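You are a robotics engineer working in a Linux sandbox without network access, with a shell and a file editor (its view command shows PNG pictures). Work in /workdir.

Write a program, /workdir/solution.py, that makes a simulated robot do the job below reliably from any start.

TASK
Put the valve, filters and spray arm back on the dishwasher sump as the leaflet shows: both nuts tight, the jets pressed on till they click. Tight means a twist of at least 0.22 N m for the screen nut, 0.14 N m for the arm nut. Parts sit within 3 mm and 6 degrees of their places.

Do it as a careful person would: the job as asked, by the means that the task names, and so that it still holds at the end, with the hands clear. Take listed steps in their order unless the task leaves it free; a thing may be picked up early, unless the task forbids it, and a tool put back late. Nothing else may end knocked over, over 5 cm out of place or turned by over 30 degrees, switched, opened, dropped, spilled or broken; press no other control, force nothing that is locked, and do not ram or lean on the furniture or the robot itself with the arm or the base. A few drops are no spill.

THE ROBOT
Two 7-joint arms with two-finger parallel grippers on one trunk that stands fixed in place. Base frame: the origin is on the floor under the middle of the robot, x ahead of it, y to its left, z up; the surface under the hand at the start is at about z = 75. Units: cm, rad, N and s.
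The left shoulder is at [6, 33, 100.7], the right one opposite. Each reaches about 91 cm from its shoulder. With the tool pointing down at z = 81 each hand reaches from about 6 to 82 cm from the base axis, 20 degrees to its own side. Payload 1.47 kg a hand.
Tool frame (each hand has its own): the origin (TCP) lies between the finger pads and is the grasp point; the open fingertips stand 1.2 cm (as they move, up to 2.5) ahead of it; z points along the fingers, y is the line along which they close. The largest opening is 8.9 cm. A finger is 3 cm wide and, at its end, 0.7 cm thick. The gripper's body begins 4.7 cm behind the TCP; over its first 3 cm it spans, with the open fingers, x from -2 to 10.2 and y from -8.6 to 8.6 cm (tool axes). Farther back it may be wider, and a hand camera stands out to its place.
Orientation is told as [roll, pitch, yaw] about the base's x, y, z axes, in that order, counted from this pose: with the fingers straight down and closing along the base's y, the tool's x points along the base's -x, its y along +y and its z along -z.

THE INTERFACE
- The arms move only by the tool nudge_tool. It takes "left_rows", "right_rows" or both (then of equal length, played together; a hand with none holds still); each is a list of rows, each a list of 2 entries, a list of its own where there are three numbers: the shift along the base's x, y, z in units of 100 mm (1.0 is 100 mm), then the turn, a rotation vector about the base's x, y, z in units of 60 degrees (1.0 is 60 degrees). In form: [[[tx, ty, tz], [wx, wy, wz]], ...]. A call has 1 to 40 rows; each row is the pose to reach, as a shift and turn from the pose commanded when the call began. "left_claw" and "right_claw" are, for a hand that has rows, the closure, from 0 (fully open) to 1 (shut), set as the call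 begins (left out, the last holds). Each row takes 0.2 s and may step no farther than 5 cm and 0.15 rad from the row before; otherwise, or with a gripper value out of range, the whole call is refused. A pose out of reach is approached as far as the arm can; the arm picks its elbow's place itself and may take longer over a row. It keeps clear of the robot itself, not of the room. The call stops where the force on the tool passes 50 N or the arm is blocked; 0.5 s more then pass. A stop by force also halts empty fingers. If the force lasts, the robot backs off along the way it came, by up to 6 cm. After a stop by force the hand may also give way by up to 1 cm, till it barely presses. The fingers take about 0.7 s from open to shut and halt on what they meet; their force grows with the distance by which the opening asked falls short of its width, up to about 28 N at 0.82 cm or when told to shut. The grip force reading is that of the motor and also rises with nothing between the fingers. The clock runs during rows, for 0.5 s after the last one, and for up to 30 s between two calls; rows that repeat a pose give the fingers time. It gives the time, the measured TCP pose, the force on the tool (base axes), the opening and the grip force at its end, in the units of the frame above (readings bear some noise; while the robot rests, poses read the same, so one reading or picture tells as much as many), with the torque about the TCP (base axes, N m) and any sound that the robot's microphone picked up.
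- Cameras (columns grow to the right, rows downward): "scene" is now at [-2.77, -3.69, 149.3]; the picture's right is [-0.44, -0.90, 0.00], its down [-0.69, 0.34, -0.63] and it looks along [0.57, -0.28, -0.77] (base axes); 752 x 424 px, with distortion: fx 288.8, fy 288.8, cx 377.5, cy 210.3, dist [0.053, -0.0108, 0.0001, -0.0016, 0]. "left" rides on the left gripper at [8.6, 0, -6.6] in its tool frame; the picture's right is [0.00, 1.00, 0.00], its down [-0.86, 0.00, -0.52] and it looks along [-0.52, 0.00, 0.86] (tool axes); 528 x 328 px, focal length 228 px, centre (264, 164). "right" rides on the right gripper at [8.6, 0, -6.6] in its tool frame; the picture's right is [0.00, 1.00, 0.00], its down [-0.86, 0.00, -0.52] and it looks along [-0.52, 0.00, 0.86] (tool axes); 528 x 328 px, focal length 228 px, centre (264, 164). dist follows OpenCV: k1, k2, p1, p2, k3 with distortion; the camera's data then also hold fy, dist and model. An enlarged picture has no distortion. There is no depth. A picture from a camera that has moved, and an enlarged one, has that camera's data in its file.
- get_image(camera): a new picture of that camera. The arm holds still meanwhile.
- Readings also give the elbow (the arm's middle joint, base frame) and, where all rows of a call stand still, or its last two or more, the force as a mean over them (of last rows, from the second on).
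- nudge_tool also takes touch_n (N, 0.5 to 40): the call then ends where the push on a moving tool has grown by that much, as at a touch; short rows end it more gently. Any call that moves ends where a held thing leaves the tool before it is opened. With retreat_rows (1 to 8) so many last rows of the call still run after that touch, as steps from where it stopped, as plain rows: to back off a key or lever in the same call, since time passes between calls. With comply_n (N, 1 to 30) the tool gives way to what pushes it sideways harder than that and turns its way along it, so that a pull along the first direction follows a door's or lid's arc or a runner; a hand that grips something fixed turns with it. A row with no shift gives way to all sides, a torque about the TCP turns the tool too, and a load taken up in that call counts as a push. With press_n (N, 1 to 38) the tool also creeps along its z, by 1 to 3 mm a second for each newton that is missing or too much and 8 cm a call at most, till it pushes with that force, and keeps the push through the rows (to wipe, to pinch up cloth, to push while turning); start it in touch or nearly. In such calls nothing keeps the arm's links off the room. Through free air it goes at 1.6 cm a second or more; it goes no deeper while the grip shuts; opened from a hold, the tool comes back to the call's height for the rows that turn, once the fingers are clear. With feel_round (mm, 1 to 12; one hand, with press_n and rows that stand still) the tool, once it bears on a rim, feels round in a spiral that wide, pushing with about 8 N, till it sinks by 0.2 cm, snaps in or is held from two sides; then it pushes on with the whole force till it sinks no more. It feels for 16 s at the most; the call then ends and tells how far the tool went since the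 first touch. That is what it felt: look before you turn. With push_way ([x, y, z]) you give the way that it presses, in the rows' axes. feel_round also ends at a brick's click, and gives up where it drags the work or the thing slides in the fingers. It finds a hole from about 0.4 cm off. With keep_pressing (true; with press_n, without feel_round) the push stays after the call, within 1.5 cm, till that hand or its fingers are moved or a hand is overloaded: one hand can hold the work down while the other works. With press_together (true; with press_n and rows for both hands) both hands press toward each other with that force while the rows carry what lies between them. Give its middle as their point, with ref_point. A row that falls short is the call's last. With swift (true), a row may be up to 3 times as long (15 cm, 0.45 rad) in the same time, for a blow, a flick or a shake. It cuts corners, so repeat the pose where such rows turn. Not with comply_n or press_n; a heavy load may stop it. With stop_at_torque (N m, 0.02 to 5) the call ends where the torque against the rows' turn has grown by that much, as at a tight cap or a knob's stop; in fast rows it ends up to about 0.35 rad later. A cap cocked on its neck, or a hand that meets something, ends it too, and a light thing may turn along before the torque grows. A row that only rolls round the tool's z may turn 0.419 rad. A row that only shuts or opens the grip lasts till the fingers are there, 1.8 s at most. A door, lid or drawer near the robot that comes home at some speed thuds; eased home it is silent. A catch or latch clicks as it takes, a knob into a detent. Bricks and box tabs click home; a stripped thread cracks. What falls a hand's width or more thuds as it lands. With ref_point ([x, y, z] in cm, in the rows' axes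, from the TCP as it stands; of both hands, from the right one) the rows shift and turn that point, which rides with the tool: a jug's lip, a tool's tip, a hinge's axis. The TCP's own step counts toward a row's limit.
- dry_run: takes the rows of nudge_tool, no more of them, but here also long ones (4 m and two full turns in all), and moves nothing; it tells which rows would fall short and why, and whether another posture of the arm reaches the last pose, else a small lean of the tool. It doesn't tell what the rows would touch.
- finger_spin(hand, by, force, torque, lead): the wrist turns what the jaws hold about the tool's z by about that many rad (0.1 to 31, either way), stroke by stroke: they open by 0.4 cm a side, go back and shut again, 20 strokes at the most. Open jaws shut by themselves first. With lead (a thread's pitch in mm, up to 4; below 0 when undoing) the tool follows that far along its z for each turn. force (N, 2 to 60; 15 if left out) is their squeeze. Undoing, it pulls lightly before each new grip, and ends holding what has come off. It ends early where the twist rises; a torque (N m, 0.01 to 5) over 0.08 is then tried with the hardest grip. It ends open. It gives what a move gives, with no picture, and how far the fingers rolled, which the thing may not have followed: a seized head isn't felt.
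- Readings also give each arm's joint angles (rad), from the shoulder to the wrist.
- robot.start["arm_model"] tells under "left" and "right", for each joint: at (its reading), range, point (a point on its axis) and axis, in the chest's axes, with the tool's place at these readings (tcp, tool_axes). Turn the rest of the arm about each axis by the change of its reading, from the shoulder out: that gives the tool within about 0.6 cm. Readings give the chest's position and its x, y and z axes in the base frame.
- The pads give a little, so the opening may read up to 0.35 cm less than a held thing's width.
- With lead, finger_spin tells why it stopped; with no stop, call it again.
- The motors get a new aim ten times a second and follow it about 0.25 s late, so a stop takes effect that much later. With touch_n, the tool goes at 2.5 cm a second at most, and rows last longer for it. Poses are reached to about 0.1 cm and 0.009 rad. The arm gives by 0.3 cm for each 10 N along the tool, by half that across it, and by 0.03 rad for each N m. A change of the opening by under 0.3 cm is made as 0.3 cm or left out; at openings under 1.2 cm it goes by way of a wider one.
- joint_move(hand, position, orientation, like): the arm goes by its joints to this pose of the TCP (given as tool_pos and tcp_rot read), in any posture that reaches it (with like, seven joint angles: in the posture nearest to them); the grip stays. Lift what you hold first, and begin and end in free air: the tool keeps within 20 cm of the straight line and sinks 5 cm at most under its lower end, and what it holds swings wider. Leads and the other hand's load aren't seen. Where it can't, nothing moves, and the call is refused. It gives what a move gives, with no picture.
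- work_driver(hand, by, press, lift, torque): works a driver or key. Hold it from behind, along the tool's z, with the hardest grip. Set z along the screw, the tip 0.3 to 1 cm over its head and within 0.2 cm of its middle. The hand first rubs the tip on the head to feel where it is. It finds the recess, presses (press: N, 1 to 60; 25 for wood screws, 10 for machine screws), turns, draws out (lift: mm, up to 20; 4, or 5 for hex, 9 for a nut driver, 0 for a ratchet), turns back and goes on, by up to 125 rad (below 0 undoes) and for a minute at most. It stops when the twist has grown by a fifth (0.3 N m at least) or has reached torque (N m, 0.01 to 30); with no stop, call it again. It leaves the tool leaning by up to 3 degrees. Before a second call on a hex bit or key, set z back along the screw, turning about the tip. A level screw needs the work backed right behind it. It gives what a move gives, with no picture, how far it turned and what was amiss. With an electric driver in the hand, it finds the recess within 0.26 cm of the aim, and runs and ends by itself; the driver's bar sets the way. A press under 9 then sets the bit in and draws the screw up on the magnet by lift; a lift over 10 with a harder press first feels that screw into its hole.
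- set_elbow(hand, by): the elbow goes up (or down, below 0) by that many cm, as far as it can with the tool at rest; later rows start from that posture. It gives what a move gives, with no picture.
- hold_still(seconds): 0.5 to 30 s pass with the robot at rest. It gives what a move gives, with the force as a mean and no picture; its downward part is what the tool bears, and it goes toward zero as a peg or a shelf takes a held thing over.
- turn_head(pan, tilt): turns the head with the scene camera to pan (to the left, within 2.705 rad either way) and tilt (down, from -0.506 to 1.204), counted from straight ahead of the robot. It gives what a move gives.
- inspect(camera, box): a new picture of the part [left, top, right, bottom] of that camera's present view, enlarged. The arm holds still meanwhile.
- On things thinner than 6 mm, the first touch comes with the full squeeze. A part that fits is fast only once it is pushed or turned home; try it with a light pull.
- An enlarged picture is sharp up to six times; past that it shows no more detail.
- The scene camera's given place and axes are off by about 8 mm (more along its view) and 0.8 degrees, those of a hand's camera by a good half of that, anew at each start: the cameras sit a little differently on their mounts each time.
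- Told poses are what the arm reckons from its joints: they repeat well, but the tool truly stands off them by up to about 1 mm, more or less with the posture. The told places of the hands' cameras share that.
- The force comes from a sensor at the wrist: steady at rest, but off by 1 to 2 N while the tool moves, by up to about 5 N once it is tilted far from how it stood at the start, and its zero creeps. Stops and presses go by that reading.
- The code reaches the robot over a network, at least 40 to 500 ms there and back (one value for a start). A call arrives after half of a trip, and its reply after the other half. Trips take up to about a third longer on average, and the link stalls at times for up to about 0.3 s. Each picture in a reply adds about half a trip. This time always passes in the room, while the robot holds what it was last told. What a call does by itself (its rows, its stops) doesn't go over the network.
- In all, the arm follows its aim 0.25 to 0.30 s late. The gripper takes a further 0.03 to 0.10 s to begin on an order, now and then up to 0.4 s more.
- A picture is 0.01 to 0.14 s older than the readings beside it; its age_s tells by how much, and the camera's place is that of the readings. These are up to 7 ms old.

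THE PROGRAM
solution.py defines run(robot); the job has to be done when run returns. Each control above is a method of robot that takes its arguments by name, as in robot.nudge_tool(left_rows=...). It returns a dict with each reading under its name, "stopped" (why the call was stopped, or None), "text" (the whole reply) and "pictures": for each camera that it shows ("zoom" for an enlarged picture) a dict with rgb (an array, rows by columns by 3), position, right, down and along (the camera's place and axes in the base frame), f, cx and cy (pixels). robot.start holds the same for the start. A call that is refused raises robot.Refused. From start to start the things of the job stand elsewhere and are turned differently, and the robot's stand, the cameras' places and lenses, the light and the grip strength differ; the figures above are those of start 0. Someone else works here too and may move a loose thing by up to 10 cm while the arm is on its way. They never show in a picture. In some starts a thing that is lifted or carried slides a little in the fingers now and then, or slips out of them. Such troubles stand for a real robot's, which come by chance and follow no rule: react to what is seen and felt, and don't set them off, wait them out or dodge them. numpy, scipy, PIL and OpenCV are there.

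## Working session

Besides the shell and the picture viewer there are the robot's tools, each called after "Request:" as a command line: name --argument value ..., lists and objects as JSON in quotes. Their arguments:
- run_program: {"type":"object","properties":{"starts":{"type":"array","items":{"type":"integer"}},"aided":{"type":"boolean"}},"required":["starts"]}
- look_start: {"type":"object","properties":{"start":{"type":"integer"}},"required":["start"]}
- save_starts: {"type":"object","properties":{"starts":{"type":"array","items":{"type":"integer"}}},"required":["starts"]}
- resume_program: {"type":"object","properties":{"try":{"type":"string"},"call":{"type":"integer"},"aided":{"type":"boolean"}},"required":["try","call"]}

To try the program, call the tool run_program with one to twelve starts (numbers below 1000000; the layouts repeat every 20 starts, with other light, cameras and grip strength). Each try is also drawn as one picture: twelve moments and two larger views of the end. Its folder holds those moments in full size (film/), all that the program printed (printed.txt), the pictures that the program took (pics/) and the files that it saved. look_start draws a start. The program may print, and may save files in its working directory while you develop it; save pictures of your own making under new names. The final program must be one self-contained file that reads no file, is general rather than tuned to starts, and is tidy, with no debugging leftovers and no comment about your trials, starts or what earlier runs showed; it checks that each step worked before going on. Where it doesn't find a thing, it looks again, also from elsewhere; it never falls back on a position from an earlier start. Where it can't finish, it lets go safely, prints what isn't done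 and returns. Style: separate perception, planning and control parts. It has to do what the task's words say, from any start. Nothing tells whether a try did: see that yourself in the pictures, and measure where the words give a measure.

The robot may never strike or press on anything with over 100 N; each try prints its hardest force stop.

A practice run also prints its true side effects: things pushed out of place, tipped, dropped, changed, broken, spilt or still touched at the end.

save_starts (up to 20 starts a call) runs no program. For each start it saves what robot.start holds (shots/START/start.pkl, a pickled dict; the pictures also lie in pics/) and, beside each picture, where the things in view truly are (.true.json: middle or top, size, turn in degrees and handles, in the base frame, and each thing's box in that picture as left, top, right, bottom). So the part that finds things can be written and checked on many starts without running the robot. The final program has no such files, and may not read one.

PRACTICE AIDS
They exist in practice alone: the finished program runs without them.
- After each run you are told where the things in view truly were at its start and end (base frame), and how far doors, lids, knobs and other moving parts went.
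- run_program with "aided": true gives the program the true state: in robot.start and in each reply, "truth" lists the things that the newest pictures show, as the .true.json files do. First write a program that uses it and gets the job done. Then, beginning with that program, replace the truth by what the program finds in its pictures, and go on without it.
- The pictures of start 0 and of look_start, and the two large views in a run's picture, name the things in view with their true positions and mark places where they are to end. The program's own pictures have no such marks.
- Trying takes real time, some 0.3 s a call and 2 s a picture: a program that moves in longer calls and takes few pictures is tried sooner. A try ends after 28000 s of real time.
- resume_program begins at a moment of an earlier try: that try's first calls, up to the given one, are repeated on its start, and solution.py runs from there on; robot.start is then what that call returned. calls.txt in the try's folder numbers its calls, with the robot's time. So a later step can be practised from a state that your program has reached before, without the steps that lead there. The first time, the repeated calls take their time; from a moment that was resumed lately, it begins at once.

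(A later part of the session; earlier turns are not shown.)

```bash
cd /workdir && sed -n 1300,1750p solution.py
```

```text
        elif self.hand.shut:
            self.hand.set_opening(self.hand.opening + 1.2)
        self.hand.rise_to(FREE_AIR, step=1.5)

    # ---- looking ----

    def observe(self, thing, play, margin=1.0, **frame):
        """The thing as a close picture from here shows it, within that play of where it should be."""
        view = self.hand.look(apply(thing.pose, thing.shape.edges[:, :3]), margin)
        return recognise(thing, [view], play, self.scene.besides(thing), **frame)

    def survey(self, poses):
        views = []
        for goal in poses:
            if self.planner.reaches(goal):
                self.travel(goal, FULL_OPENING)
                views.append(self.hand.look())
        return views

    def prepare(self):
        """Find the leaflet and the sump, calibrate the camera on the sump, then find the parts."""
        park_left_arm(self.robot)
        self.hand.rise_to(SURVEYS[0][0][2, 3])
        self.hand.swing(SURVEYS[0][0])
        views = []
        for poses in SURVEYS:
            views += self.survey(poses)
            for shape in LEAFLET, SUMP:
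                if not self.scene.one(shape) and (found := search(shape, views, self.scene.things)):
                    self.scene.add(found)
            if self.sump:
                self.calibrate_camera(views)
                return self.take_stock(views)
        raise Setback("the sump isn't to be seen")

    def take_stock(self, views):
        """Strike off the loose parts that the views show to be gone, and look for all that are missing but not lost."""
        for part in self.scene.on_their_own():
            others = self.scene.besides(part)
            view = best_views(part, views, others)[0]
            in_sight = view.clear_share(part, others) > 0.7
            if in_sight and recognise(part, [view], [0.4, 0.4, 0, 0, 0, 0], others).quality < SEEN:
                self.scene.remove(part)
        for index, shape in enumerate(SEARCH_ORDER):
            if shape not in self.lost and self.scene.count(shape) < SEARCH_ORDER[:index + 1].count(shape):
                if found := search(shape, views, self.scene.things):
                    self.scene.add(found)

    def follow_sump(self, views):
        """See whether the sump still stands where it did; if not, find it again, with all that is on it."""
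        sump, play = self.sump, [0.6, 0.6, 0, 0, 0, 0.04]
        if fit(sump, views[:1], play, self.scene.besides(sump)).quality < SEEN:
            if found := search(SUMP, views, self.scene.besides(sump, *self.scene.carriers)):
                self.scene.move(sump, level(*found.place[:2], sump.place[2], yaw_of(found.pose)))
        self.travel(sump.pose @ OVER_SUMP)
        found = fit(sump, [self.hand.look(apply(sump.pose, SUMP.edges[:, :3]))], play, self.scene.besides(sump))
        change = length(found.place - sump.place) + 10 * length(turn_between(sump.pose, found.pose))
        if found.quality > CLEAR and change > 0.2:
            self.scene.move(sump, found.pose)

    def recover(self):
        """After a setback: empty the hand, and look at everything anew."""
        self.let_go()
        if self.sump:
            views = self.survey(SURVEYS[0])
            self.follow_sump(views)
            self.take_stock(views)

    def calibrate_camera(self, earlier_views):
        """Learn from pictures of the sump from several sides how the camera sits, and correct the views by it."""
        views, marks = [], apply(self.sump.pose, [(*WELL, DECK), (*POST, POST_TOP), (*VALVE_HOLE, DECK)])
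        for goal in AROUND_SUMP:
            self.travel(self.sump.pose @ goal)
            views.append(self.hand.look(marks, 3))
        for play in [1.5, 1.5, 0.8, 0, 0, 0.05], [0.2, 0.2, 0.2, 0.01, 0.01, 0.01]:
            sightings = [(view, fit(self.sump, [view], play)) for view in views]
            self.hand.mount, self.sump.pose = calibrate(sightings, self.hand.told_mount)
            for view in views + earlier_views:
                view.camera = view.tool @ self.hand.mount
        if min(sump.quality for _, sump in sightings) < SEEN:
            self.hand.mount = self.hand.told_mount
            self.scene.remove(self.sump)
            raise Setback("the pictures of the sump don't agree")

    def lose(self, part):
        self.lost[part.shape] = part.middle
        self.scene.remove(part)

    def locate(self, shape):
        """A loose part of that shape. One that is lost is looked for: first where it last was, then everywhere."""
        if shape not in self.lost and (part := self.scene.loose(shape)):
            return part
        rounds = [(poses, WORK_AREA) for poses in SURVEYS]
        if shape in self.lost:
            rounds.insert(0, (self.planner.overlooks(self.lost[shape]), square(self.lost[shape], 16)))
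        floors = [TABLE, TABLE + DECK + 0.3 * (self.scene.one(SCREEN) in self.scene.carriers)]
        for poses, area in rounds:
            for guess in search_dropped(shape, self.survey(poses), self.scene.things, area, floors):
                if part := self.examine(guess, floors):
                    self.scene.add(part)
                    self.lost.pop(shape, None)
                    return part
        raise Setback(f"no {shape.name} is to be seen")

    def examine(self, guess, floors):
        """The part near the guess, lying the way that explains the most edges of a close picture; or None."""
        others = self.scene.things
        for goal in islice(self.planner.lookouts(guess), 2):
            self.travel(goal, FULL_OPENING)
            view = self.hand.look(apply(guess.pose, guess.shape.edges[:, :3]), 2.5)
            found = max(search_dropped(guess.shape, [view], others, square(guess.middle, 4), floors), default=None,
                        key=lambda part: (part.quality - SEEN) * len(view.visible_edges(part, others)))
            if found and found.quality > CLEAR:
                return found
        return None

    def measure_grip(self, view, at_rest=False):
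        """Learn from the view how the part sits in the fingers; gives how far it has slid or swung.

        One picture tells the distance of a small part poorly. That is gauged while the part still rests where it was
        gripped, and later a slide is taken to be straight down or up unless the picture clearly says otherwise.
        """
        part, tool = self.held, view.tool
        axes = level(0, 0, 0, tool_angles(tool)[2])[:3, :3]
        pads = apply(tool, (0, 0, fingertip(self.hand.opening) - 0.5))
        period = part.shape.period_at(part.pose)
        turn = period / 2 if period < 1 else 0.1 if at_rest else 0.03

        def refit(start, play=(0.4, 0.15, 0.4, 0, 0.04, turn)):
            return recognise(start, [view], play, self.scene.besides(part), axes=axes, pivot=pads)

        found = refit(part)
        for play in () if at_rest else ((0.3, 0, 1.5, 0, 0, turn), (0.2, 0, 0.3, 0, 0.6, 0)):
            rival = refit(part, play)
            if parting(rival, found) > 0.3 and (rival := refit(rival)).quality > found.quality + 0.02:
                found = rival
        if found.quality < SEEN:
            raise Setback(f"the {part.shape.name} isn't to be made out between the fingers")
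        if part.shape.radius < 4:
            sight = (found.middle - view.eye) / length(found.middle - view.eye)
            drift = apply(found.pose @ inverse(part.pose), pads) - pads
            if at_rest:
                farther = -drift[2] / sight[2]
                self.gauge = np.clip(farther, -0.12, 0.12)
            else:
                upright = -(drift @ axes[:, 0]) / (sight @ axes[:, 0])
                farther = upright if abs(upright - self.gauge) < 0.3 else self.gauge
            found.pose = shifted(found.pose, farther * sight)
        slide = parting(found, part)
        self.grip = inverse(tool) @ found.pose
        self.scene.move(part, found.pose)
        return slide

    # ---- the stages of a step ----

    def choose_seat(self, step, part, tool, opening):
        """Where to let go of the part when the hand holds it as it would at that tool pose; or None."""
        grip = inverse(tool) @ part.pose
        x, y, _ = apply(self.scene.one(step.guide).pose, (*step.spot, 0))
        yaws = yaw_of(self.sump.pose) + (np.array([0, np.pi]) if step.shape.period == np.pi else ALL_ROUND)
        handy = 1.5 * np.pi if step.shape is JET else np.pi
        yaws = sorted(yaws, key=lambda yaw: abs(wrap(tool_angles(level(0, 0, 0, yaw) @ inverse(grip))[2] - handy)))
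        heights = TABLE + step.seat + step.early + np.array([0] if step.shape is JET else [0, 0.15, 0.3])
        seats = (level(x, y, height, yaw) for yaw in yaws for height in heights)
        return self.planner.placing(part, grip, opening, seats, step.mouth + HOVER - step.seat)

    def fetch(self, step):
        """Pick up the step's part in a grip that will let the hand put it in its place."""
        part = self.locate_upright(step.shape)
        if part.shape in (SPRAY_ARM, JET) and not next(self.planner.grasps(part, leans=[0.0]), None):
            (self.drag_aside if part.shape is SPRAY_ARM else self.carry_aside)(part)
            part = self.locate_upright(step.shape)
        for grasp in self.planner.grasps(part):
            if not part.shape.period:
                part.pose = level(*part.place, tool_angles(grasp.tool)[2])
            if self.choose_seat(step, part, grasp.tool, grasp.opening) is not None:
                return self.pick(part, grasp)
        self.lose(part)
        raise Setback(f"the hand has no room to grip the {step.shape.name}")

    def drag_aside(self, part):
        """Drag a long part over the table to where the fingers fit around its middle."""
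        if plan := self.planner.making_room(part):
            grasp, shift = plan
            self.pick(part, grasp)
            self.hand.shift(shift, step=0.4, touch_n=8.0)
            self.check_hold()
            self.release(grasp)

    def carry_aside(self, part):
        """Carry a small part to a place with room all round it."""
        spots = [shifted(part.pose, spot - part.place) for spot in self.planner.free_spots(part)[:12]]
        for grasp in self.planner.grasps(part):
            spot = self.planner.placing(part, inverse(grasp.tool) @ part.pose, grasp.opening, spots, LOOK_HEIGHT)
            if spot is not None:
                self.pick(part, grasp)
                return self.set_down(spot @ inverse(self.grip))

    def locate_upright(self, shape):
        """A loose part of that shape; one that has fallen over is turned and set down again till it stands."""
        for _ in range(TRIES):
            part = self.locate(shape)
            if tilt_of(part.pose) < 0.3:
                return part
            if not (plan := self.planner.righting(part)):
                self.lose(part)
                break
            grasp, seat = plan
            self.pick(part, grasp)
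            self.set_down(seat @ inverse(self.grip))
        raise Setback(f"the {shape.name} can't be stood up")

    def set_down(self, tool):
        """Lower the held part till it stands, with the tool near that pose, and let go."""
        self.travel(shifted(tool, 2 * UP))
        self.hand.sink(tool[2, 3] - 0.5, step=0.15, touch=3.0)
        self.check_hold()
        self.lose(self.held)
        self.release(self.grasp)

    def pick(self, part, grasp):
        """Grip the part, after a look at it from above and another with the fingers around it."""
        self.travel(shifted(grasp.tool, LOOK_HEIGHT * UP), grasp.opening)
        period = part.shape.period_at(part.pose)
        found = self.observe(part, [1, 1, 0, 0, 0, min(period / 2, 0.26)], margin=1.5)
        if found.quality > SEEN:
            change = found.pose @ inverse(part.pose) if period > 1 else pose(found.place - part.place)
            grasp = replace(grasp, tool=change @ grasp.tool)
            self.scene.move(part, found.pose)
            self.reach_around(grasp)
            found = self.observe(part, [0.3, 0.3, 0.15, 0, 0, 0])
        if found.quality < SEEN:
            self.lose(part)
            raise Setback(f"the {part.shape.name} isn't where it was")
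        self.close_on(grasp)
        self.held, self.grasp, self.grip = part, grasp, inverse(self.hand.pose) @ part.pose
        self.measure_grip(self.hand.look(apply(part.pose, part.shape.edges[:, :3]), 1.5), at_rest=True)

    def sight(self, step, seat):
        """Measure the held part and its guide in one picture. Gives the seat as seen there, and the part's slide."""
        part, guide = self.held, self.scene.one(step.guide)
        mouth = np.r_[seat[:2, 3], TABLE + step.mouth]
        view = self.hand.look(np.vstack([apply(part.pose, part.shape.edges[:, :3]), mouth, mouth + (2, 0, 0)]), 1.2)
        slide = self.measure_grip(view)
        swing = 0.1 if guide.shape is SPRAY_ARM else 0
        others = self.scene.besides(guide)
        seen = fit(guide, [view], [0.25, 0.25, 0, 0, 0, swing], others, pivot=guide.place)
        if seen.quality < SEEN / 2 and len(view.visible_edges(guide, others)) > 100:
            raise Setback(f"the {guide.shape.name} isn't where it was")
        if seen.quality > CLEAR:
            seat = level(*apply(seen.pose, (*step.spot, 0))[:2], seat[2, 3], yaw_of(seat))
        return seat, slide

    def hover(self, step, gap):
        """Hold the part level that far over the guide's mouth; gives the seat as seen from there."""
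        for _ in range(3):
            seat = self.choose_seat(step, self.held, self.hand.pose, self.grasp.opening)
            if seat is None:
                break
            self.travel(level(*seat[:2, 3], TABLE + step.mouth + gap, yaw_of(seat)) @ inverse(self.grip))
            seat, slide = self.sight(step, seat)
            if slide < 0.3:
                return seat
        raise Setback(f"the {step.name} sits badly in the fingers")

    def put_in(self, step):
        """Lower the held part onto its post or into its hole, let go, and see that it is there."""
        hand, part = self.hand, self.held
        seat, start = self.hover(step, HOVER), TABLE + step.mouth + 0.6
        for offset in AIM_OFFSETS:
            goal = shifted(seat, (*offset, 0)) @ inverse(self.grip)
            hand.settle(shifted(goal, (start - seat[2, 3]) * UP))
            entered = hand.insert(goal[2, 3], step.push)
            self.check_hold()
            if entered:
                self.release(self.grasp)
                return self.confirm(step, part, level(*seat[:2, 3], step.rest_height, yaw_of(part.pose)))
            hand.shift((hand.pose[2, 3] + 0.8 - hand.aim[2, 3]) * UP, step=0.3)
            self.check_hold()
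            seat, slide = self.sight(step, seat)
            start = part.place[2]
            if slide > 0.3:
                seat, start = self.hover(step, HOVER), TABLE + step.mouth + 0.6
        raise Setback(f"the {step.name} doesn't go in")

    def confirm(self, step, part, expected):
        """See that the part sits as expected, and note it as seated.

        The height of the screen and of the spray arm shows only roughly; the nut that follows each checks it closely.
        """
        self.scene.move(part, expected)
        play = [0.1, 0.1, step.early + 0.6, 0, 0, min(part.shape.period / 2, 0.26)]
        found = self.observe(part, play, pivot=part.place)
        if found.quality < SEEN:
            self.lose(part)
            raise Setback(f"the {step.name} isn't on its seat")
        if found.place[2] - expected[2, 3] > (0.55 if part.shape in (SCREEN, SPRAY_ARM) else 0.3):
            self.scene.move(part, found.pose)
            raise Setback(f"the {step.name} sits too high")
        self.scene.move(part, level(*expected[:3, 3], yaw_of(found.pose)))
        self.seated[step], self.scene.carriers[part] = part, self.scene.one(step.guide)

    def check_seat(self, step):
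        """See whether the step's part, lost near its seat, has dropped onto it."""
        guide = self.scene.one(step.guide)
        spot = apply(guide.pose, (*step.spot, 0))[:2]
        if step.shape is JET or step.shape not in self.lost or length(self.lost[step.shape][:2] - spot) > 5:
            return
        part = Thing(step.shape, level(*spot, step.rest_height, yaw_of(guide.pose)))
        self.travel(next(self.planner.lookouts(part), self.sump.pose @ OVER_SUMP))
        found = self.observe(part, [0.1, 0.1, 0.2, 0, 0, part.shape.period / 2], pivot=part.place)
        if found.quality > CLEAR:
            self.scene.add(part)
            del self.lost[step.shape]
            self.confirm(step, part, level(*part.place, yaw_of(found.pose)))

    def measure_turn(self, part, play):
        """Learn from a picture how a part on the post is turned against the sump; false if it doesn't show."""
        view = self.hand.look(apply(self.sump.pose, SUMP.edges[:, :3]))
        sump = fit(self.sump, [view], [0.2, 0.2, 0, 0, 0, 0.01], self.scene.besides(self.sump))
        found = fit(part, [view], [0.2, 0.2, 0, 0, 0, play], self.scene.besides(part), pivot=part.place)
        if min(found.quality, sump.quality) < SEEN:
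            return False
        self.scene.move(part, level(*part.place, yaw_of(self.sump.pose) + yaw_of(found.pose) - yaw_of(sump.pose)))
        return True

    def turn_by(self, part, turn):
        start, shares = self.hand.aim, np.linspace(0, 1, 2 + int(abs(turn) / 0.06))[1:]
        self.hand.through([turned(start, UP * share * turn, part.place) for share in shares])
        self.scene.move(part, turned(part.pose, UP * turn_between(start, self.hand.pose)[2], part.place))

    def turn_to(self, part, angle, tolerance):
        """Turn a part on the post till it lies at that angle to the sump.

        The view from above decides. The view from the grip steers the last degrees, less what it has misjudged so far.
        """
        def left():
            return wrap(yaw_of(self.sump.pose) + angle - yaw_of(part.pose))

        misjudged, judged = [], None
        for _ in range(TRIES):
            self.travel(self.sump.pose @ OVER_SUMP)
            if not self.measure_turn(part, 0.2) and not self.measure_turn(part, part.shape.period / 2):
                raise Setback(f"the {part.shape.name} isn't to be seen on the post")
            if abs(left()) < tolerance:
                return
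            if judged is not None and abs(left() - judged) < 0.03:
                misjudged.append(left() - judged)
            lead, judged = sum(misjudged) / (len(misjudged) + 0.3), None
            plan = self.planner.turning(part, left())
            if plan is None:
                break
            grasp, turn = plan
            self.travel(shifted(grasp.tool, 3 * UP), grasp.opening)
            self.reach_around(grasp)
            self.close_on(grasp)
            if abs(turn) > 0.1:
                self.turn_by(part, turn)
            for _ in range(5 if abs(left()) < 0.1 else 0):
                if not self.measure_turn(part, 0.04):
                    break
                judged = left()
                if abs(judged + lead) < tolerance / 2:
                    break
                self.turn_by(part, judged + lead)
                judged = -lead
            self.release(grasp, 3.0)
        raise Setback(f"the {part.shape.name} doesn't line up with the sump")

    def tighten(self, step):
        """Grip the nut squarely on the post and screw it down till the twist is reached."""
        hand, nut, hold = self.hand, self.seated[step], SPIN_HOLDS[step.shape]
        self.scene.move(nut, level(*nut.place[:2], TABLE + step.seat, yaw_of(nut.pose)))
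        grasp = Grasp(pad_pose(hold, nut, np.pi, 0.0), hold.width, hold.width + 1.6)
        self.travel(shifted(grasp.tool, 4 * UP), grasp.opening)
        centred = self.centre_on(grasp)
        for _ in range(TRIES):
            tight = hand.screw(2 * np.pi, step.twist)
            hand.unwind(centred, grasp.opening)
            if tight:
                break
        hand.rise_to(centred[2, 3] + LOOK_HEIGHT, step=1.0)
        found = self.observe(nut, [0.1, 0.1, 0.8, 0, 0, nut.shape.period / 2])
        self.scene.move(nut, level(*nut.place, yaw_of(found.pose)))
        if not tight or found.quality < SEEN or found.place[2] - nut.place[2] > 0.25:
            raise Setback(f"the {step.name} isn't screwed home")

    def press_on(self, step):
        """Slip the held jet onto its peg and press till it snaps."""
        hand, jet, arm = self.hand, self.held, self.scene.one(SPRAY_ARM)
        for _ in range(4):
            seat = self.hover(step, 1.6)
            inward = (arm.place - seat[:3, 3]) * (1, 1, 0) / PEG
            on_peg = shifted(seat, (step.mouth - step.seat) * UP) @ inverse(self.grip)
            path = [shifted(on_peg, along * inward + up * UP) for along, up in JET_ENTRY]
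            hand.settle(path[0])
            hand.follow(path[1:])
            self.check_hold()
            entered = on_peg[2, 3] - hand.pose[2, 3] > 0.78
            if entered and hand.press(step.push):
                hand.shift((hand.pose[2, 3] + 0.85 - hand.aim[2, 3]) * UP, step=0.2)
                self.release(self.grasp)
                return self.confirm(step, jet, seat)
            hand.shift((on_peg[2, 3] + 1.6 - hand.aim[2, 3]) * UP, step=0.3)
            if entered:
                break
        raise Setback(f"the {step.name} doesn't snap on")

    def take(self, step):
        self.check_seat(step)
        if step not in self.seated:
            if step.shape is JET:
                self.turn_to(self.scene.one(SPRAY_ARM), 0 if step.spot[0] < 0 else np.pi, 3 * DEG)
            self.fetch(step)
            if step.shape is JET:
                self.press_on(step)
            else:
                self.put_in(step)
        part = self.seated[step]
        if step.shape is SCREEN:
            self.turn_to(part, 0, 0.4 * DEG)
        if step.shape is SPRAY_ARM:
            along_sump = yaw_of(self.sump.pose)
            part.pose = level(*part.place, along_sump + wrap(yaw_of(part.pose) - along_sump, np.pi))
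        if step.twist:
            self.tighten(step)

    def finish(self):
        self.turn_to(self.scene.one(SPRAY_ARM), np.pi, 3 * DEG)

    def persist(self, name, action, *arguments):
        """Do the action, again after each setback; true once it has worked."""
        for attempt in range(TRIES):
            try:
                if attempt:
                    self.recover()
                action(*arguments)
                return True
            except Exception as setback:   # a refused call or a failed fit must not leave the hand shut on a part
                print(f"{name}: {setback}")
        return False


def run(robot):
    job = Job(robot)
    tasks = [("survey", job.prepare), *((step.name, job.take, step) for step in STEPS), ("last check", job.finish)]
    while tasks and job.persist(*tasks[0]):
        tasks.pop(0)
    job.persist("letting go", job.let_go)
    job.hand.rise_to(TABLE + 32)
    print("Not done: " + ", ".join(task[0] for task in tasks) if tasks else "Done.")
```

```bash
cd /workdir && cat dev/log.py; echo ----; for f in dev/st4.py dev/st3.py dev/x20.py dev/replay.py dev/ed.py; do echo "## $f"; cat $f; done | head -220; ls -ld --time-style=full-iso runs/053_*
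```

```text
# ---------------- dev logging ----------------
import pickle, time, os, sys
np.set_printoptions(precision=2,suppress=True,linewidth=200)
_LOG=open('log.txt','w'); _TR=open('trace.txt','w'); _PI=open('pics.txt','w'); _S=dict(n=0,t=0,truth={},hand=None,job=None)
def _log(*a): print(f"[{_S['t']:.0f}]",*a,file=_LOG,flush=True)
def overlay(v,things,others=(),gamma=.7):
    im=(255*(v.rgb/255)**gamma).astype(np.uint8).copy()
    for t in things:
        e=v.visible_edges(t,[o for o in list(others)+list(things) if o is not t])
        if not len(e): continue
        s=v.edge_support(e,t.pose[None],1.5)[0]
        for u,q in zip(v.project(apply(t.pose,e[:,:3])),s):
            cv2.circle(im,tuple(np.round(u*16).astype(int)),13,(0,255,255) if q>.4 else (255,0,255),-1,cv2.LINE_AA,4)
    return im
_fit=fit
def fit(thing,views,play,others=(),axes=None,pivot=None):
    f=_fit(thing,views,play,others,axes,pivot); f0=sys._getframe(1); who=f0.f_code.co_name
    if who=='recognise': who=f0.f_back.f_code.co_name.replace('refit','grip')
    if who=='observe': who=f0.f_back.f_back.f_code.co_name
    if who=='grip' and len(np.nonzero(play)[0])<4 and play[1]==0: return f
    if who not in('search','calibrate_camera','<listcomp>'):
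        _S['n']+=1; os.makedirs('ov',exist_ok=True); cv2.imwrite(f"ov/{_S['n']:03d}.jpg",overlay(views[0],[f],others)[...,::-1])
        _log(f"  fit{_S['n']:03d} {who} {thing.shape.name} q {f.quality:.2f} d {f.place-thing.place} at {f.place} yaw {yaw_of(f.pose)/DEG:.1f} tilt {tilt_of(f.pose)/DEG:.1f}")
    return f
_cal=calibrate
def calibrate(*a):
    m,p=_cal(*a); pickle.dump((m,p),open('cal.pkl','wb')); d=inverse(a[1])@m; _log('  calibrated',d[:3,3],turn_between(np.eye(4),d)/DEG,p[:3,3]); return m,p
_search=search
def search(shape,*a,**k):
    f=_search(shape,*a,**k); _log('  search',shape.name,None if f is None else f'{f.quality:.2f} {f.place} tilt {tilt_of(f.pose)/DEG:.0f}'); return f
_rd=Hand._read
def _read(self,reply,aim=None):
    ok=_rd(self,reply,aim); _S['t']=reply['time_s']
    if aim is not None: print(f"{_S['t']:.1f}",sys._getframe(2).f_code.co_name,int(ok),*np.r_[aim[:3,3],self.pose[:3,3]-aim[:3,3],turn_between(aim,self.pose)/DEG,self.force,self.opening].round(3),file=_TR,flush=True)
    extra=[l.replace('the force on the tool changed by as much as was asked','TOUCH').split('; the commanded')[0][:150] for l in reply['text'].split('\n') if not l.startswith(('held still','left','right','chest','head','time_s','stops so far')) and l]
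    if extra or (aim is not None and not ok): _log('    ',sys._getframe(2).f_code.co_name,self.pose[:3,3],'F',self.force,'w',self.opening,extra)
    return ok
Hand._read=_read
def _wrap(cls,name):
    f=getattr(cls,name)
    def g(self,*a,**k):
        h=self if cls is Hand else self.hand
        if cls is not Hand and name!='close_on': _log(name,*[getattr(x,'name',None) or x.shape.name for x in a if isinstance(x,(Step,Thing,Shape))])
        try: r=f(self,*a,**k)
        except Setback as e:
            if name in('take','prepare','finish','recover'): _log('!! SETBACK',e)
            raise
        if name=='close_on' or cls is Hand and not(name=='sink' and abs(r)<.15): _log('    ',name,'->',r if not isinstance(r,float) else round(r,2),h.pose[:3,3],(tool_angles(h.pose)/DEG).round(),'F',h.force,'w',h.opening,*([h.joints] if name=='unwind' else []))
        return r
    setattr(cls,name,g)
for _n in 'prepare recover take finish pick close_on put_in press_on turn_to tighten set_down check_seat examine drag_aside carry_aside'.split():
    if hasattr(Job,_n): _wrap(Job,_n)
for _n in 'sink press swing yield_sideways unwind'.split(): _wrap(Hand,_n)
class _Spy:
    def __init__(s,r): s._r=r; s.start=r.start; s.Refused=r.Refused
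    def __getattr__(s,n):
        def g(**k):
            o=getattr(s._r,n)(**k); held=_S['job'].held if _S['job'] else None
            if n in('inspect','get_image'):
                p=o['pictures']['zoom' if n=='inspect' else 'right']; h=_S['job'].hand; T=h.pose
                C=pose(p['position'],np.column_stack([p[a] for a in ('right','down','along')])); M=T@h.told_mount
                print(_S['t'],*np.r_[T[:3,3],tool_angles(T),h.opening,C[:3,3]-M[:3,3],turn_between(M,C)/DEG].round(4),file=_PI,flush=True)
            for t in o.get('truth') or []:
                c=np.array(t['centre']); known=_S['truth'].setdefault(t['name'],[])
                if not any(length(c-x)<.25 for x in known):
                    if known and _S['t']>60: _log('        truth',t['name'],c,t['yaw'],t['tilt'])
                    known.append(c)
            return o
        return g
_init=Job.__init__
def _i(self,robot): _init(self,robot); _S['job']=self
Job.__init__=_i
_run=run
def run(robot):
    try: _run(_Spy(robot))
    finally:
        _log('end'); os.system('true')
----
## dev/st4.py
import sys,glob,re
for d in sorted(sum([glob.glob(f'runs/{r}_start*') for r in sys.argv[1:]],[])):
    out=[];on=False
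    for l in open(d+'/log.txt'):
        if 'turn_to screen' in l: on=True
        if 'take screen nut' in l: break
        if on and 'close_on' in l: out.append('|')
        if on and 'measure_turn sump' in l: s=float(re.search(r'yaw (\S+)',l)[1])
        if on and 'measure_turn screen' in l: out.append(f"{float(re.search(r'yaw (\S+)',l)[1])-s:.1f}")
    print(d[5:],s,' '.join(out)[:150])
## dev/st3.py
import sys,glob,re,numpy as np
rows=[]
for d in sorted(sum([glob.glob(f'runs/{r}_start*') for r in sys.argv[1:]],[])):
    L=open(d+'/log.txt').read().split('\n'); T=[l.split() for l in open(d+'/trace.txt')]
    def num(l,key): return np.array(re.search(key+r' \[([^\]]*)\]',l).group(1).split(),float)
    yaw=lambda l: float(re.search(r'yaw (\S+)',l).group(1))
    for i,l in enumerate(L):
        if 'press_on' in l and 'jet' in l:
            t=float(l[1:l.index(']')])
            b=[k for k in range(i) if 'measure_turn spray arm' in L[k]][-1]
            a=[k for k in range(i,len(L)) if 'measure_turn spray arm' in L[k]][0]
            g=[m for m in L[i:a] if 'grip jet' in m][0]; s=[m for m in L[i:a] if 'sight spray' in m]
            c=[m for m in L[i:a] if 'confirm' in m]
            dy=((yaw(L[a])-yaw(L[a-1])-yaw(L[b])+yaw(L[b-1])+90)%180-90)*-.2234
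            ds=((yaw(s[0])-yaw(L[b])+90)%180-90)*-.2234+num(s[0],' at')[1]-num(L[b],' at')[1]
            e=[m for m in T if m[1]=='press_on' and float(m[0])>t][0]
            print(d[5:].ljust(12),len(s),f'peg moved y {dy:+.2f} sight-before {ds:+.2f}','grip d',num(g,' d'),'confirm',num(c[0],' d') if c else None,'F',e[12:15])
## dev/x20.py

STEPS = STEPS[:3]
Job.finish = lambda self: None
TRIES = 3
## dev/replay.py
import json,glob,re,pickle,sys,collections
exec(''.join(open(f).read() for f in sorted(glob.glob('/workdir/src/*.py'))))
from PIL import Image
np.set_printoptions(precision=2,suppress=True,linewidth=200)
SH={s.name:s for s in (SUMP,VALVE,SCREEN,SCREEN_NUT,FINE_FILTER,COARSE_FILTER,RING,SPRAY_ARM,ARM_NUT,JET)}
def records(run):
    mount,sump=pickle.load(open(run+'/cal.pkl','rb'))
    rows=np.loadtxt(run+'/pics.txt'); files=[f for f in sorted(glob.glob(run+'/pics/*.png'),key=lambda f:int(f.split('/')[-1].split('_')[0])) if not f.split('/')[-1].startswith('000')]
    assert len(rows)==len(files),(run,len(rows),len(files))
    for l in open(run+'/log.txt'):
        m=re.search(r'\[(\d+)\]\s+fit(\d+) (\w+) ([a-z ]+) q ([-\d.]+) d \[.*?\] at \[(.*?)\] yaw ([-\d.]+) tilt ([-\d.]+)',l)
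        if not m or m[3] in('take_stock','follow_sump'): continue
        i=abs(rows[:,0]-float(m[1])).argmin(); r=rows[i]
        def view(i=i,r=r):
            j=json.load(open(files[i][:-4]+'.json')); rgb=np.array(Image.open(files[i]).convert('RGB'))
            return View(dict(rgb=rgb,f=j['f'],cx=j['cx'],cy=j['cy']),tool_at(r[1:4],r[4:7]),r[7],mount,files[i].endswith("right.png"))
        yield dict(run=run,n=m[2],who=m[3],name=m[4],q=float(m[5]),pose=level(*map(float,m[6].split()),float(m[7])*DEG),tilt=float(m[8]),view=view,sump=Thing(SUMP,sump),file=files[i])
RUNS=[r for r in sorted(glob.glob('/workdir/runs/03[129]_*')+glob.glob('/workdir/runs/04[2-9]_*')) if glob.glob(r+'/pics.txt') and glob.glob(r+'/cal.pkl')]
if __name__=='__main__':
    D=collections.defaultdict(list)
    for run in RUNS:
        for r in records(run):
            if r['who'] in('pick','grip','confirm','tighten') and r['q']>.3 and r['tilt']<5:
                v=r['view'](); s=SH[r['name']]; core=apply(r['pose'],s.core); pts=core[v.shows(core)&~v.hidden(core,[r['sump']])]
                c=v.colour_support(s,pts).mean() if len(pts)>2 else 1
                D[r['who'],r['name']].append((r['q']*c**.5,c))
    for k in sorted(D):
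        a=np.sort(np.array(D[k]),0); print(f'{k[0]:9}{k[1]:14} n {len(a):3} q low',a[:4,0],'med',np.median(a[:,0]).round(2),' colour low',a[:2,1],'med',np.median(a[:,1]).round(2))
## dev/ed.py
def sub(path, old, new, count=1):
    path='/workdir/src/'+path
    s=open(path).read(); assert s.count(old)>=1, (path, old[:80]); open(path,'w').write(s.replace(old,new,count))
def between(path, start, end, new):
    path='/workdir/src/'+path
    s=open(path).read(); a=s.index(start); b=s.index(end,a+1) if end else len(s); open(path,'w').write(s[:a]+new+s[b:])
drwxr-xr-x 4 agent agent 4096 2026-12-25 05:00:06.452051001 +0000 runs/053_start400
drwxr-xr-x 4 agent agent 4096 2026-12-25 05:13:32.504014802 +0000 runs/053_start428
drwxr-xr-x 4 agent agent 4096 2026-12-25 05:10:41.408022486 +0000 runs/053_start451
drwxr-xr-x 4 agent agent 4096 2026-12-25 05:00:17.460050507 +0000 runs/053_start472
drwxr-xr-x 4 agent agent 4096 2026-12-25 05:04:06.264040232 +0000 runs/053_start493
drwxr-xr-x 4 agent agent 4096 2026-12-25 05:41:30.107939463 +0000 runs/053_start514
drwxr-xr-x 4 agent agent 4096 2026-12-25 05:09:04.064026858 +0000 runs/053_start537
drwxr-xr-x 4 agent agent 4096 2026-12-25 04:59:58.144051374 +0000 runs/053_start558
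drwxr-xr-x 4 agent agent 4096 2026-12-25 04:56:17.436061286 +0000 runs/053_start579
drwxr-xr-x 4 agent agent 4096 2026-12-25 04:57:57.412056796 +0000 runs/053_start595
```

```bash
cd /workdir && head -5 runs/053_start428/calls.txt | cut -c1-250; grep -n -i -E "left the tool|thud|slip|lost|gone" runs/053_start428/calls.txt runs/053_start514/calls.txt runs/052_start370/calls.txt runs/052_start327/calls.txt | cut -c1-300; ls runs/053_start428/pics | wc -l; ls runs/053_start428/pics | sed -n '1,8p'; ls runs/053_start428/film
```

```text
1 1.2 s hold_still
2 4.6 s nudge_tool
3 5.8 s nudge_tool
4 11.3 s joint_move
5 12.8 s nudge_tool
414
000_left.json
000_left.png
000_right.json
000_right.png
000_scene.json
000_scene.png
009_right.json
009_right.png
00_0s.png
01_35s.png
02_132s.png
03_190s.png
04_273s.png
05_389s.png
06_624s.png
07_859s.png
08_1137s.png
09_1342s.png
10_1568s.png
11_1756s.png
```

```bash
cd /workdir && for s in 428 514; do echo == $s; ls runs/053_start$s/pics/*right.png | xargs -n1 basename | tr '\n' ' '; echo; done; ls runs/052_start370/pics/*right.png | xargs -n1 basename | tr '\n' ' '; echo; cat dev/mont.py; ls -t dev/x*.py | head -5; cat dev/x18.py dev/x17.py | head -120; cat runs/053_start428/pics/009_right.json
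```

```text
== 428
000_right.png 009_right.png 013_right.png 017_right.png 021_right.png 025_right.png 060_right.png 064_right.png 067_right.png 071_right.png 074_right.png 082_right.png 085_right.png 321_right.png 324_right.png 327_right.png 330_right.png 333_right.png 343_right.png 346_right.png 349_right.png 352_right.png 355_right.png 359_right.png 362_right.png 365_right.png 368_right.png 371_right.png 375_right.png 378_right.png 381_right.png 384_right.png 388_right.png 391_right.png 394_right.png 397_right.png 406_right.png 409_right.png 413_right.png 416_right.png 419_right.png 422_right.png 425_right.png 429_right.png 432_right.png 435_right.png 438_right.png 441_right.png 444_right.png 448_right.png 451_right.png 454_right.png 457_right.png 460_right.png 469_right.png 472_right.png 476_right.png 479_right.png 482_right.png 485_right.png 488_right.png 491_right.png 494_right.png 498_right.png 501_right.png 504_right.png 507_right.png 510_right.png 513_right.png 516_right.png 519_right.png 523_right.png 532_right.png 535_right.png 538_right.png 541_right.png 544_right.png 547_right.png 550_right.png 554_right.png 557_right.png 560_right.png 563_right.png 566_right.png 569_right.png 572_right.png 575_right.png 578_right.png 581_right.png 585_right.png 594_right.png 597_right.png 600_right.png 603_right.png 606_right.png 609_right.png 612_right.png 616_right.png 619_right.png 622_right.png 625_right.png 628_right.png 631_right.png 634_right.png 637_right.png 640_right.png 643_right.png 646_right.png 656_right.png 659_right.png 662_right.png 665_right.png 668_right.png 671_right.png 674_right.png 678_right.png 681_right.png 684_right.png 687_right.png 690_right.png 693_right.png 696_right.png 699_right.png 702_right.png 705_right.png 708_right.png 718_right.png 721_right.png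 724_right.png 727_right.png 730_right.png 733_right.png 736_right.png 739_right.png 742_right.png 746_right.png 749_right.png 752_right.png 755_right.png 
== 514
000_right.png 009_right.png 013_right.png 017_right.png 021_right.png 025_right.png 376_right.png 379_right.png 382_right.png 385_right.png 388_right.png 397_right.png 400_right.png 404_right.png 407_right.png 410_right.png 413_right.png 416_right.png 420_right.png 423_right.png 426_right.png 429_right.png 432_right.png 435_right.png 439_right.png 442_right.png 445_right.png 448_right.png 451_right.png 460_right.png 463_right.png 467_right.png 470_right.png 473_right.png 476_right.png 479_right.png 482_right.png 486_right.png 489_right.png 492_right.png 495_right.png 498_right.png 501_right.png 505_right.png 508_right.png 511_right.png 514_right.png 523_right.png 526_right.png 529_right.png 532_right.png 536_right.png 539_right.png 542_right.png 545_right.png 548_right.png 551_right.png 554_right.png 557_right.png 561_right.png 564_right.png 567_right.png 570_right.png 573_right.png 576_right.png 586_right.png 589_right.png 592_right.png 595_right.png 598_right.png 601_right.png 604_right.png 607_right.png 611_right.png 614_right.png 617_right.png 620_right.png 623_right.png 626_right.png 629_right.png 632_right.png 635_right.png 639_right.png 648_right.png 651_right.png 654_right.png 657_right.png 660_right.png 663_right.png 666_right.png 670_right.png 673_right.png 676_right.png 679_right.png 682_right.png 685_right.png 688_right.png 691_right.png 694_right.png 697_right.png 700_right.png 710_right.png 713_right.png 716_right.png 719_right.png 722_right.png 725_right.png 728_right.png 731_right.png 734_right.png 738_right.png 741_right.png 744_right.png 747_right.png 750_right.png 753_right.png 756_right.png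 759_right.png 762_right.png 771_right.png 774_right.png 778_right.png 781_right.png 784_right.png 787_right.png 790_right.png 793_right.png 796_right.png 799_right.png 802_right.png 805_right.png 808_right.png 
000_right.png 008_right.png 012_right.png 016_right.png 019_right.png 023_right.png 272_right.png 275_right.png 278_right.png 282_right.png 285_right.png 291_right.png 294_right.png 418_right.png 421_right.png 424_right.png 427_right.png 430_right.png 440_right.png 443_right.png 465_right.png 468_right.png 
import pickle,numpy as np,cv2
for part in range(2):
    ims=[]
    for s in range(part*10,part*10+10):
        d=pickle.load(open(f'shots/{s}/start.pkl','rb'))
        im=d['pictures']['right']['rgb'][:,:,::-1].copy()
        cv2.putText(im,str(s),(5,25),0,0.9,(0,255,255),2)
        ims.append(im)
    ims+= [np.zeros_like(ims[0])]*2
    cv2.imwrite(f'pics/m_right{part}.png',np.vstack([np.hstack(ims[i:i+3]) for i in range(0,12,3)]))
    ims=[]
    for s in range(part*10,part*10+10):
        d=pickle.load(open(f'shots/{s}/start.pkl','rb'))
        im=d['pictures']['scene']['rgb'][:,120:640,::-1].copy()
        cv2.putText(im,str(s),(5,25),0,0.9,(0,255,255),2)
        ims.append(im)
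    ims+= [np.zeros_like(ims[0])]*2
    cv2.imwrite(f'pics/m_scene{part}.png',np.vstack([np.hstack(ims[i:i+4]) for i in range(0,12,4)]))
dev/x20.py
dev/x18.py
dev/x17.py
dev/x16.py
dev/x15.py

# experiment: tip parts over first, then do the job; also probe check_seat on empty and full seats
NAMES={VALVE:'check valve',SCREEN:'filter screen',FINE_FILTER:'fine filter',COARSE_FILTER:'coarse filter',RING:'thrust ring',SPRAY_ARM:'spray arm',SCREEN_NUT:'screen nut',ARM_NUT:'arm nut',JET:'spray jet'}
def tip(job,robot,part):
    P=job.planner; hand=job.hand; shape=part.shape
    spots=P.free_spots(part); width=2*shape.radius; point=(0.65*HOLDS[shape][0].top if shape is not COARSE_FILTER else 3.5)*UP; plan=None; up=1.1 if shape is JET else .5
    for first,last in np.array(RIGHTING_LEANS)*DEG:
        for yaw in HANDY_YAWS:
            tool=tool_pose((0,0,0),yaw,first)
            lying,landed=(shape.resting((tool_pose((0,0,0),0,lean)@inverse(tool)@part.pose)[:3,:3]) for lean in (first,last))
            on,up=pad_spot(width,(first,last),(apply(lying,point)[2],apply(landed,point)[2]))
            if up>1.5: break
            g=Grasp(shifted(tool,apply(part.pose,point)-apply(tool,on)),width,width+1.2)
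            if P.room(g.tool,g.opening)>1 and P.reaches(g.tool,LOOK_HEIGHT):
                turns=np.random.default_rng(int(part.place[0]*100)).permutation(HANDY_YAWS[:5])
                seat=P.placing(part,inverse(g.tool)@part.pose,g.opening,(level(*(s+up*UP),t)@landed for t in turns for s in spots),LOOK_HEIGHT)
                plan=None if seat is None else (g,seat); break
        if plan: break
    if not plan: _log('no tipping plan'); return
    _log('TIP',shape.name,first/DEG,last/DEG)
    job.pick(part,g); job.set_down(seat@inverse(job.grip)); hand.rise_to(FREE_AIR)

def run(robot):
    job=Job(_Spy(robot)); job.prepare()
    for shape in (SCREEN,SPRAY_ARM): pass
    for shape in (JET,ARM_NUT,JET,VALVE):
        try:
            tip(job,robot,job.locate(shape)); job.locate_upright(shape); _log('UPRIGHT')
        except Setback as e: _log('!! SETBACK',e); job.let_go(); job.lost.clear()

# experiment: tip parts over first, then do the job; also probe check_seat on empty and full seats
NAMES={VALVE:'check valve',SCREEN:'filter screen',FINE_FILTER:'fine filter',COARSE_FILTER:'coarse filter',RING:'thrust ring',SPRAY_ARM:'spray arm',SCREEN_NUT:'screen nut',ARM_NUT:'arm nut',JET:'spray jet'}
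def tip(job,robot,part):
    P=job.planner; hand=job.hand; shape=part.shape
    spots=P.free_spots(part); width=2*shape.radius; point=(0.65*HOLDS[shape][0].top if shape is not COARSE_FILTER else 3.5)*UP; plan=None; up=1.1 if shape is JET else .5
    for first,last in np.array(RIGHTING_LEANS)*DEG:
        for yaw in HANDY_YAWS:
            tool=tool_pose((0,0,0),yaw,first)
            lying,landed=(shape.resting((tool_pose((0,0,0),0,lean)@inverse(tool)@part.pose)[:3,:3]) for lean in (first,last))
            on=pad_spot(width,(first,last),(apply(lying,point)[2],apply(landed,point)[2]+up))
            if on is None: break
            g=Grasp(shifted(tool,apply(part.pose,point)-apply(tool,on)),width,width+1.2)
            if P.room(g.tool,g.opening)>1 and P.reaches(g.tool,LOOK_HEIGHT):
                turns=np.random.default_rng(int(part.place[0]*100)).permutation(HANDY_YAWS[:5])
                seat=P.placing(part,inverse(g.tool)@part.pose,g.opening,(level(*(s+up*UP),t)@landed for t in turns for s in spots),LOOK_HEIGHT)
                plan=None if seat is None else (g,seat); break
        if plan: break
    if not plan: _log('no tipping plan'); return
    _log('TIP',shape.name,first/DEG,last/DEG)
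    job.pick(part,g); job.set_down(seat@inverse(job.grip)); hand.rise_to(FREE_AIR)
_take=Job.take; _done=set()
def take(self,step):
    first=step not in _done; _done.add(step)
    if first and step.shape in (ARM_NUT,JET,VALVE): tip(self,self.robot,self.locate(step.shape))
    _take(self,step)
Job.take=take
_hover=Job.hover; _dropped=set()
def hover(self,step,gap):
    if step.shape in (SCREEN_NUT,FINE_FILTER,COARSE_FILTER,RING) and step not in _dropped:
        _dropped.add(step); rng=np.random.default_rng(int(self.hand.pose[0,3]*100)); seat=_hover(self,step,gap)
        off=np.zeros(3)
        if step.shape is SCREEN_NUT or step.name=='upper ring': off=np.array([-3.5,rng.choice([-3.5,3.5]),0]); self.hand.shift(off); self.hand.shift(-4*UP*(step.shape is SCREEN_NUT))
        else: self.hand.shift(-4.2*UP)
        _log('DROP',step.name,off); self.hand.set_opening(self.grasp.opening); self.hand.set_opening(self.grasp.opening)
        part,self.held=self.held,None; self.scene.move(part,self.hand.pose@self.grip); self.lose(part); raise Setback('test drop')
    return _hover(self,step,gap)
Job.hover=hover
{"position": [56.06, -23.39, 122.61], "right": [1.0, -0.0025, 0.0001], "down": [-0.0022, -0.8566, 0.516], "along": [-0.0012, -0.516, -0.8566], "f": 227.8, "cx": 264.0, "cy": 164.0, "age_s": 0.088}
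```

```bash
cd /workdir && cat > dev/mg.py <<'EOF'
import sys,cv2,numpy as np,glob,os
out=sys.argv[1]; ims=[]
for f in sys.argv[2:]:
    im=cv2.resize(cv2.imread(f),(528,328)); im=(255*(im/255)**.75).astype(np.uint8); cv2.putText(im,'/'.join(f.split('/')[-3::2])[4:],(5,20),0,.6,(0,255,255),2); ims.append(im)
while len(ims)%3: ims.append(0*ims[0])
cv2.imwrite(out,np.vstack([np.hstack(ims[i:i+3]) for i in range(0,len(ims),3)]))
EOF
ls runs/053_start428/pics/3[0-4]*.png | xargs -n1 basename | tr '\n' ' '; echo; ls runs/053_start514/pics/3[5-9]*.png | xargs -n1 basename | tr '\n' ' '; echo; sed -n 275,312p runs/053_start428/calls.txt | tr '\n' ';'; echo; sed -n 335,372p runs/053_start514/calls.txt | tr '\n' ';'
python3 dev/mg.py pics/n1.png runs/053_start428/pics/{321,330,343,346}_right.png runs/053_start514/pics/{397,400}_right.png
```

```text
301_zoom.png 307_zoom.png 311_zoom.png 314_zoom.png 321_right.png 324_right.png 327_right.png 330_right.png 333_right.png 336_zoom.png 339_zoom.png 343_right.png 346_right.png 349_right.png 
356_zoom.png 359_zoom.png 362_zoom.png 366_zoom.png 369_zoom.png 376_right.png 379_right.png 382_right.png 385_right.png 388_right.png 391_zoom.png 394_zoom.png 397_right.png 
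275 681.0 s inspect;276 684.9 s nudge_tool;277 686.9 s nudge_tool;278 688.3 s nudge_tool;279 693.3 s nudge_tool;280 694.6 s hold_still;281 694.9 s get_image;282 700.3 s nudge_tool;283 701.5 s hold_still;284 701.8 s get_image;285 705.4 s nudge_tool;286 706.7 s hold_still;287 707.0 s get_image;288 710.5 s nudge_tool;289 711.8 s hold_still;290 712.1 s get_image;291 715.7 s nudge_tool;292 716.9 s hold_still;293 717.2 s get_image;294 721.4 s nudge_tool;295 722.6 s hold_still;296 723.0 s inspect;297 726.6 s nudge_tool;298 727.9 s hold_still;299 728.1 s inspect;300 731.0 s nudge_tool;301 732.2 s hold_still;302 732.5 s get_image;303 734.6 s nudge_tool;304 735.9 s hold_still;305 736.1 s get_image;306 751.6 s nudge_tool;307 752.9 s hold_still;308 753.2 s get_image;309 758.6 s nudge_tool;310 759.9 s hold_still;311 760.2 s get_image;312 763.8 s nudge_tool;
335 937.5 s nudge_tool;336 938.9 s hold_still;337 939.2 s get_image;338 943.0 s nudge_tool;339 944.5 s hold_still;340 944.9 s get_image;341 948.6 s nudge_tool;342 950.0 s hold_still;343 950.4 s get_image;344 954.1 s nudge_tool;345 955.6 s hold_still;346 956.1 s get_image;347 960.0 s nudge_tool;348 961.4 s hold_still;349 961.8 s inspect;350 964.4 s nudge_tool;351 965.8 s hold_still;352 966.2 s inspect;353 970.1 s nudge_tool;354 971.5 s hold_still;355 971.9 s get_image;356 974.5 s nudge_tool;357 975.8 s hold_still;358 976.2 s get_image;359 995.6 s nudge_tool;360 997.0 s hold_still;361 997.5 s get_image;362 1003.0 s nudge_tool;363 1004.4 s hold_still;364 1004.8 s get_image;365 1008.5 s nudge_tool;366 1010.0 s hold_still;367 1010.4 s get_image;368 1014.1 s nudge_tool;369 1015.5 s hold_still;370 1015.9 s get_image;371 1019.7 s nudge_tool;372 1021.1 s hold_still;
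```

View /workdir/pics/n1.png

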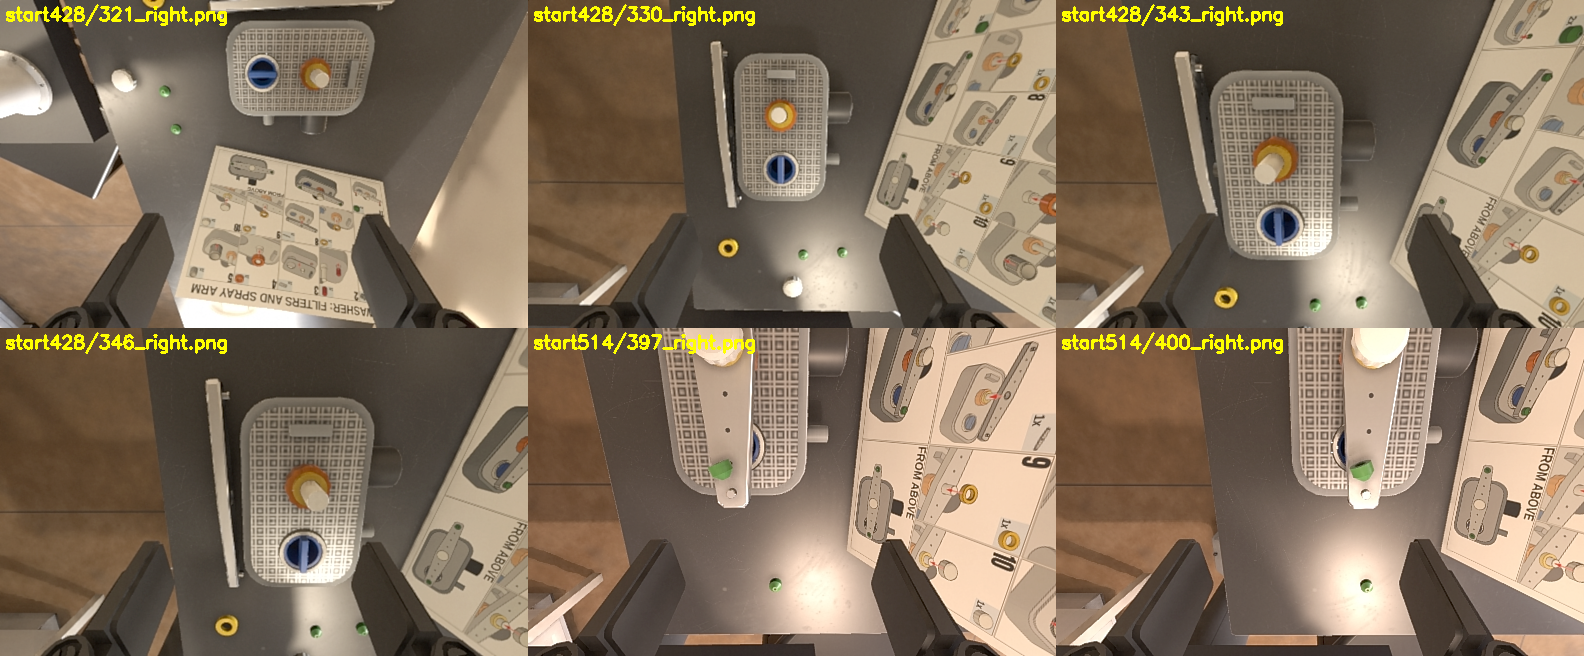

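```bash
cd /workdir && python3 dev/mg.py pics/n2.png runs/053_start428/pics/{311,314,336}_zoom.png runs/053_start514/pics/{366,369,394}_zoom.png; sed -n 266,279p runs/053_start428/calls.txt | tr '\n' ';'; echo; sed -n 318,335p runs/053_start514/calls.txt | tr '\n' ';'; cat runs/053_start514/pics/369_zoom.json; echo;  cat runs/053_start428/pics/314_zoom.json
```

```text
266 668.0 s nudge_tool;267 669.3 s hold_still;268 669.6 s inspect;269 671.6 s nudge_tool;270 675.2 s nudge_tool;271 676.6 s hold_still;272 676.9 s inspect;273 679.4 s nudge_tool;274 680.7 s hold_still;275 681.0 s inspect;276 684.9 s nudge_tool;277 686.9 s nudge_tool;278 688.3 s nudge_tool;279 693.3 s nudge_tool;
318 897.3 s inspect;319 903.3 s nudge_tool;320 904.8 s hold_still;321 905.2 s inspect;322 907.2 s nudge_tool;323 910.8 s nudge_tool;324 912.2 s hold_still;325 912.6 s inspect;326 915.2 s nudge_tool;327 916.6 s hold_still;328 917.1 s inspect;329 923.2 s nudge_tool;330 925.1 s nudge_tool;331 927.3 s nudge_tool;332 930.1 s nudge_tool;333 931.5 s hold_still;334 931.9 s get_image;335 937.5 s nudge_tool;{"position": [47.08, -31.05, 84.36], "right": [-0.0014, -1.0, -0.0013], "down": [-0.8548, 0.0006, 0.519], "along": [-0.519, 0.0019, -0.8548], "f": 700.4, "cx": 304.7, "cy": -5.7, "age_s": 0.042}
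{"position": [69.66, -15.23, 84.47], "right": [-0.0683, -0.9976, 0.002], "down": [-0.8528, 0.0594, 0.5188], "along": [-0.5177, 0.0337, -0.8549], "f": 227.8, "cx": 264.0, "cy": 164.0, "age_s": 0.092}
```

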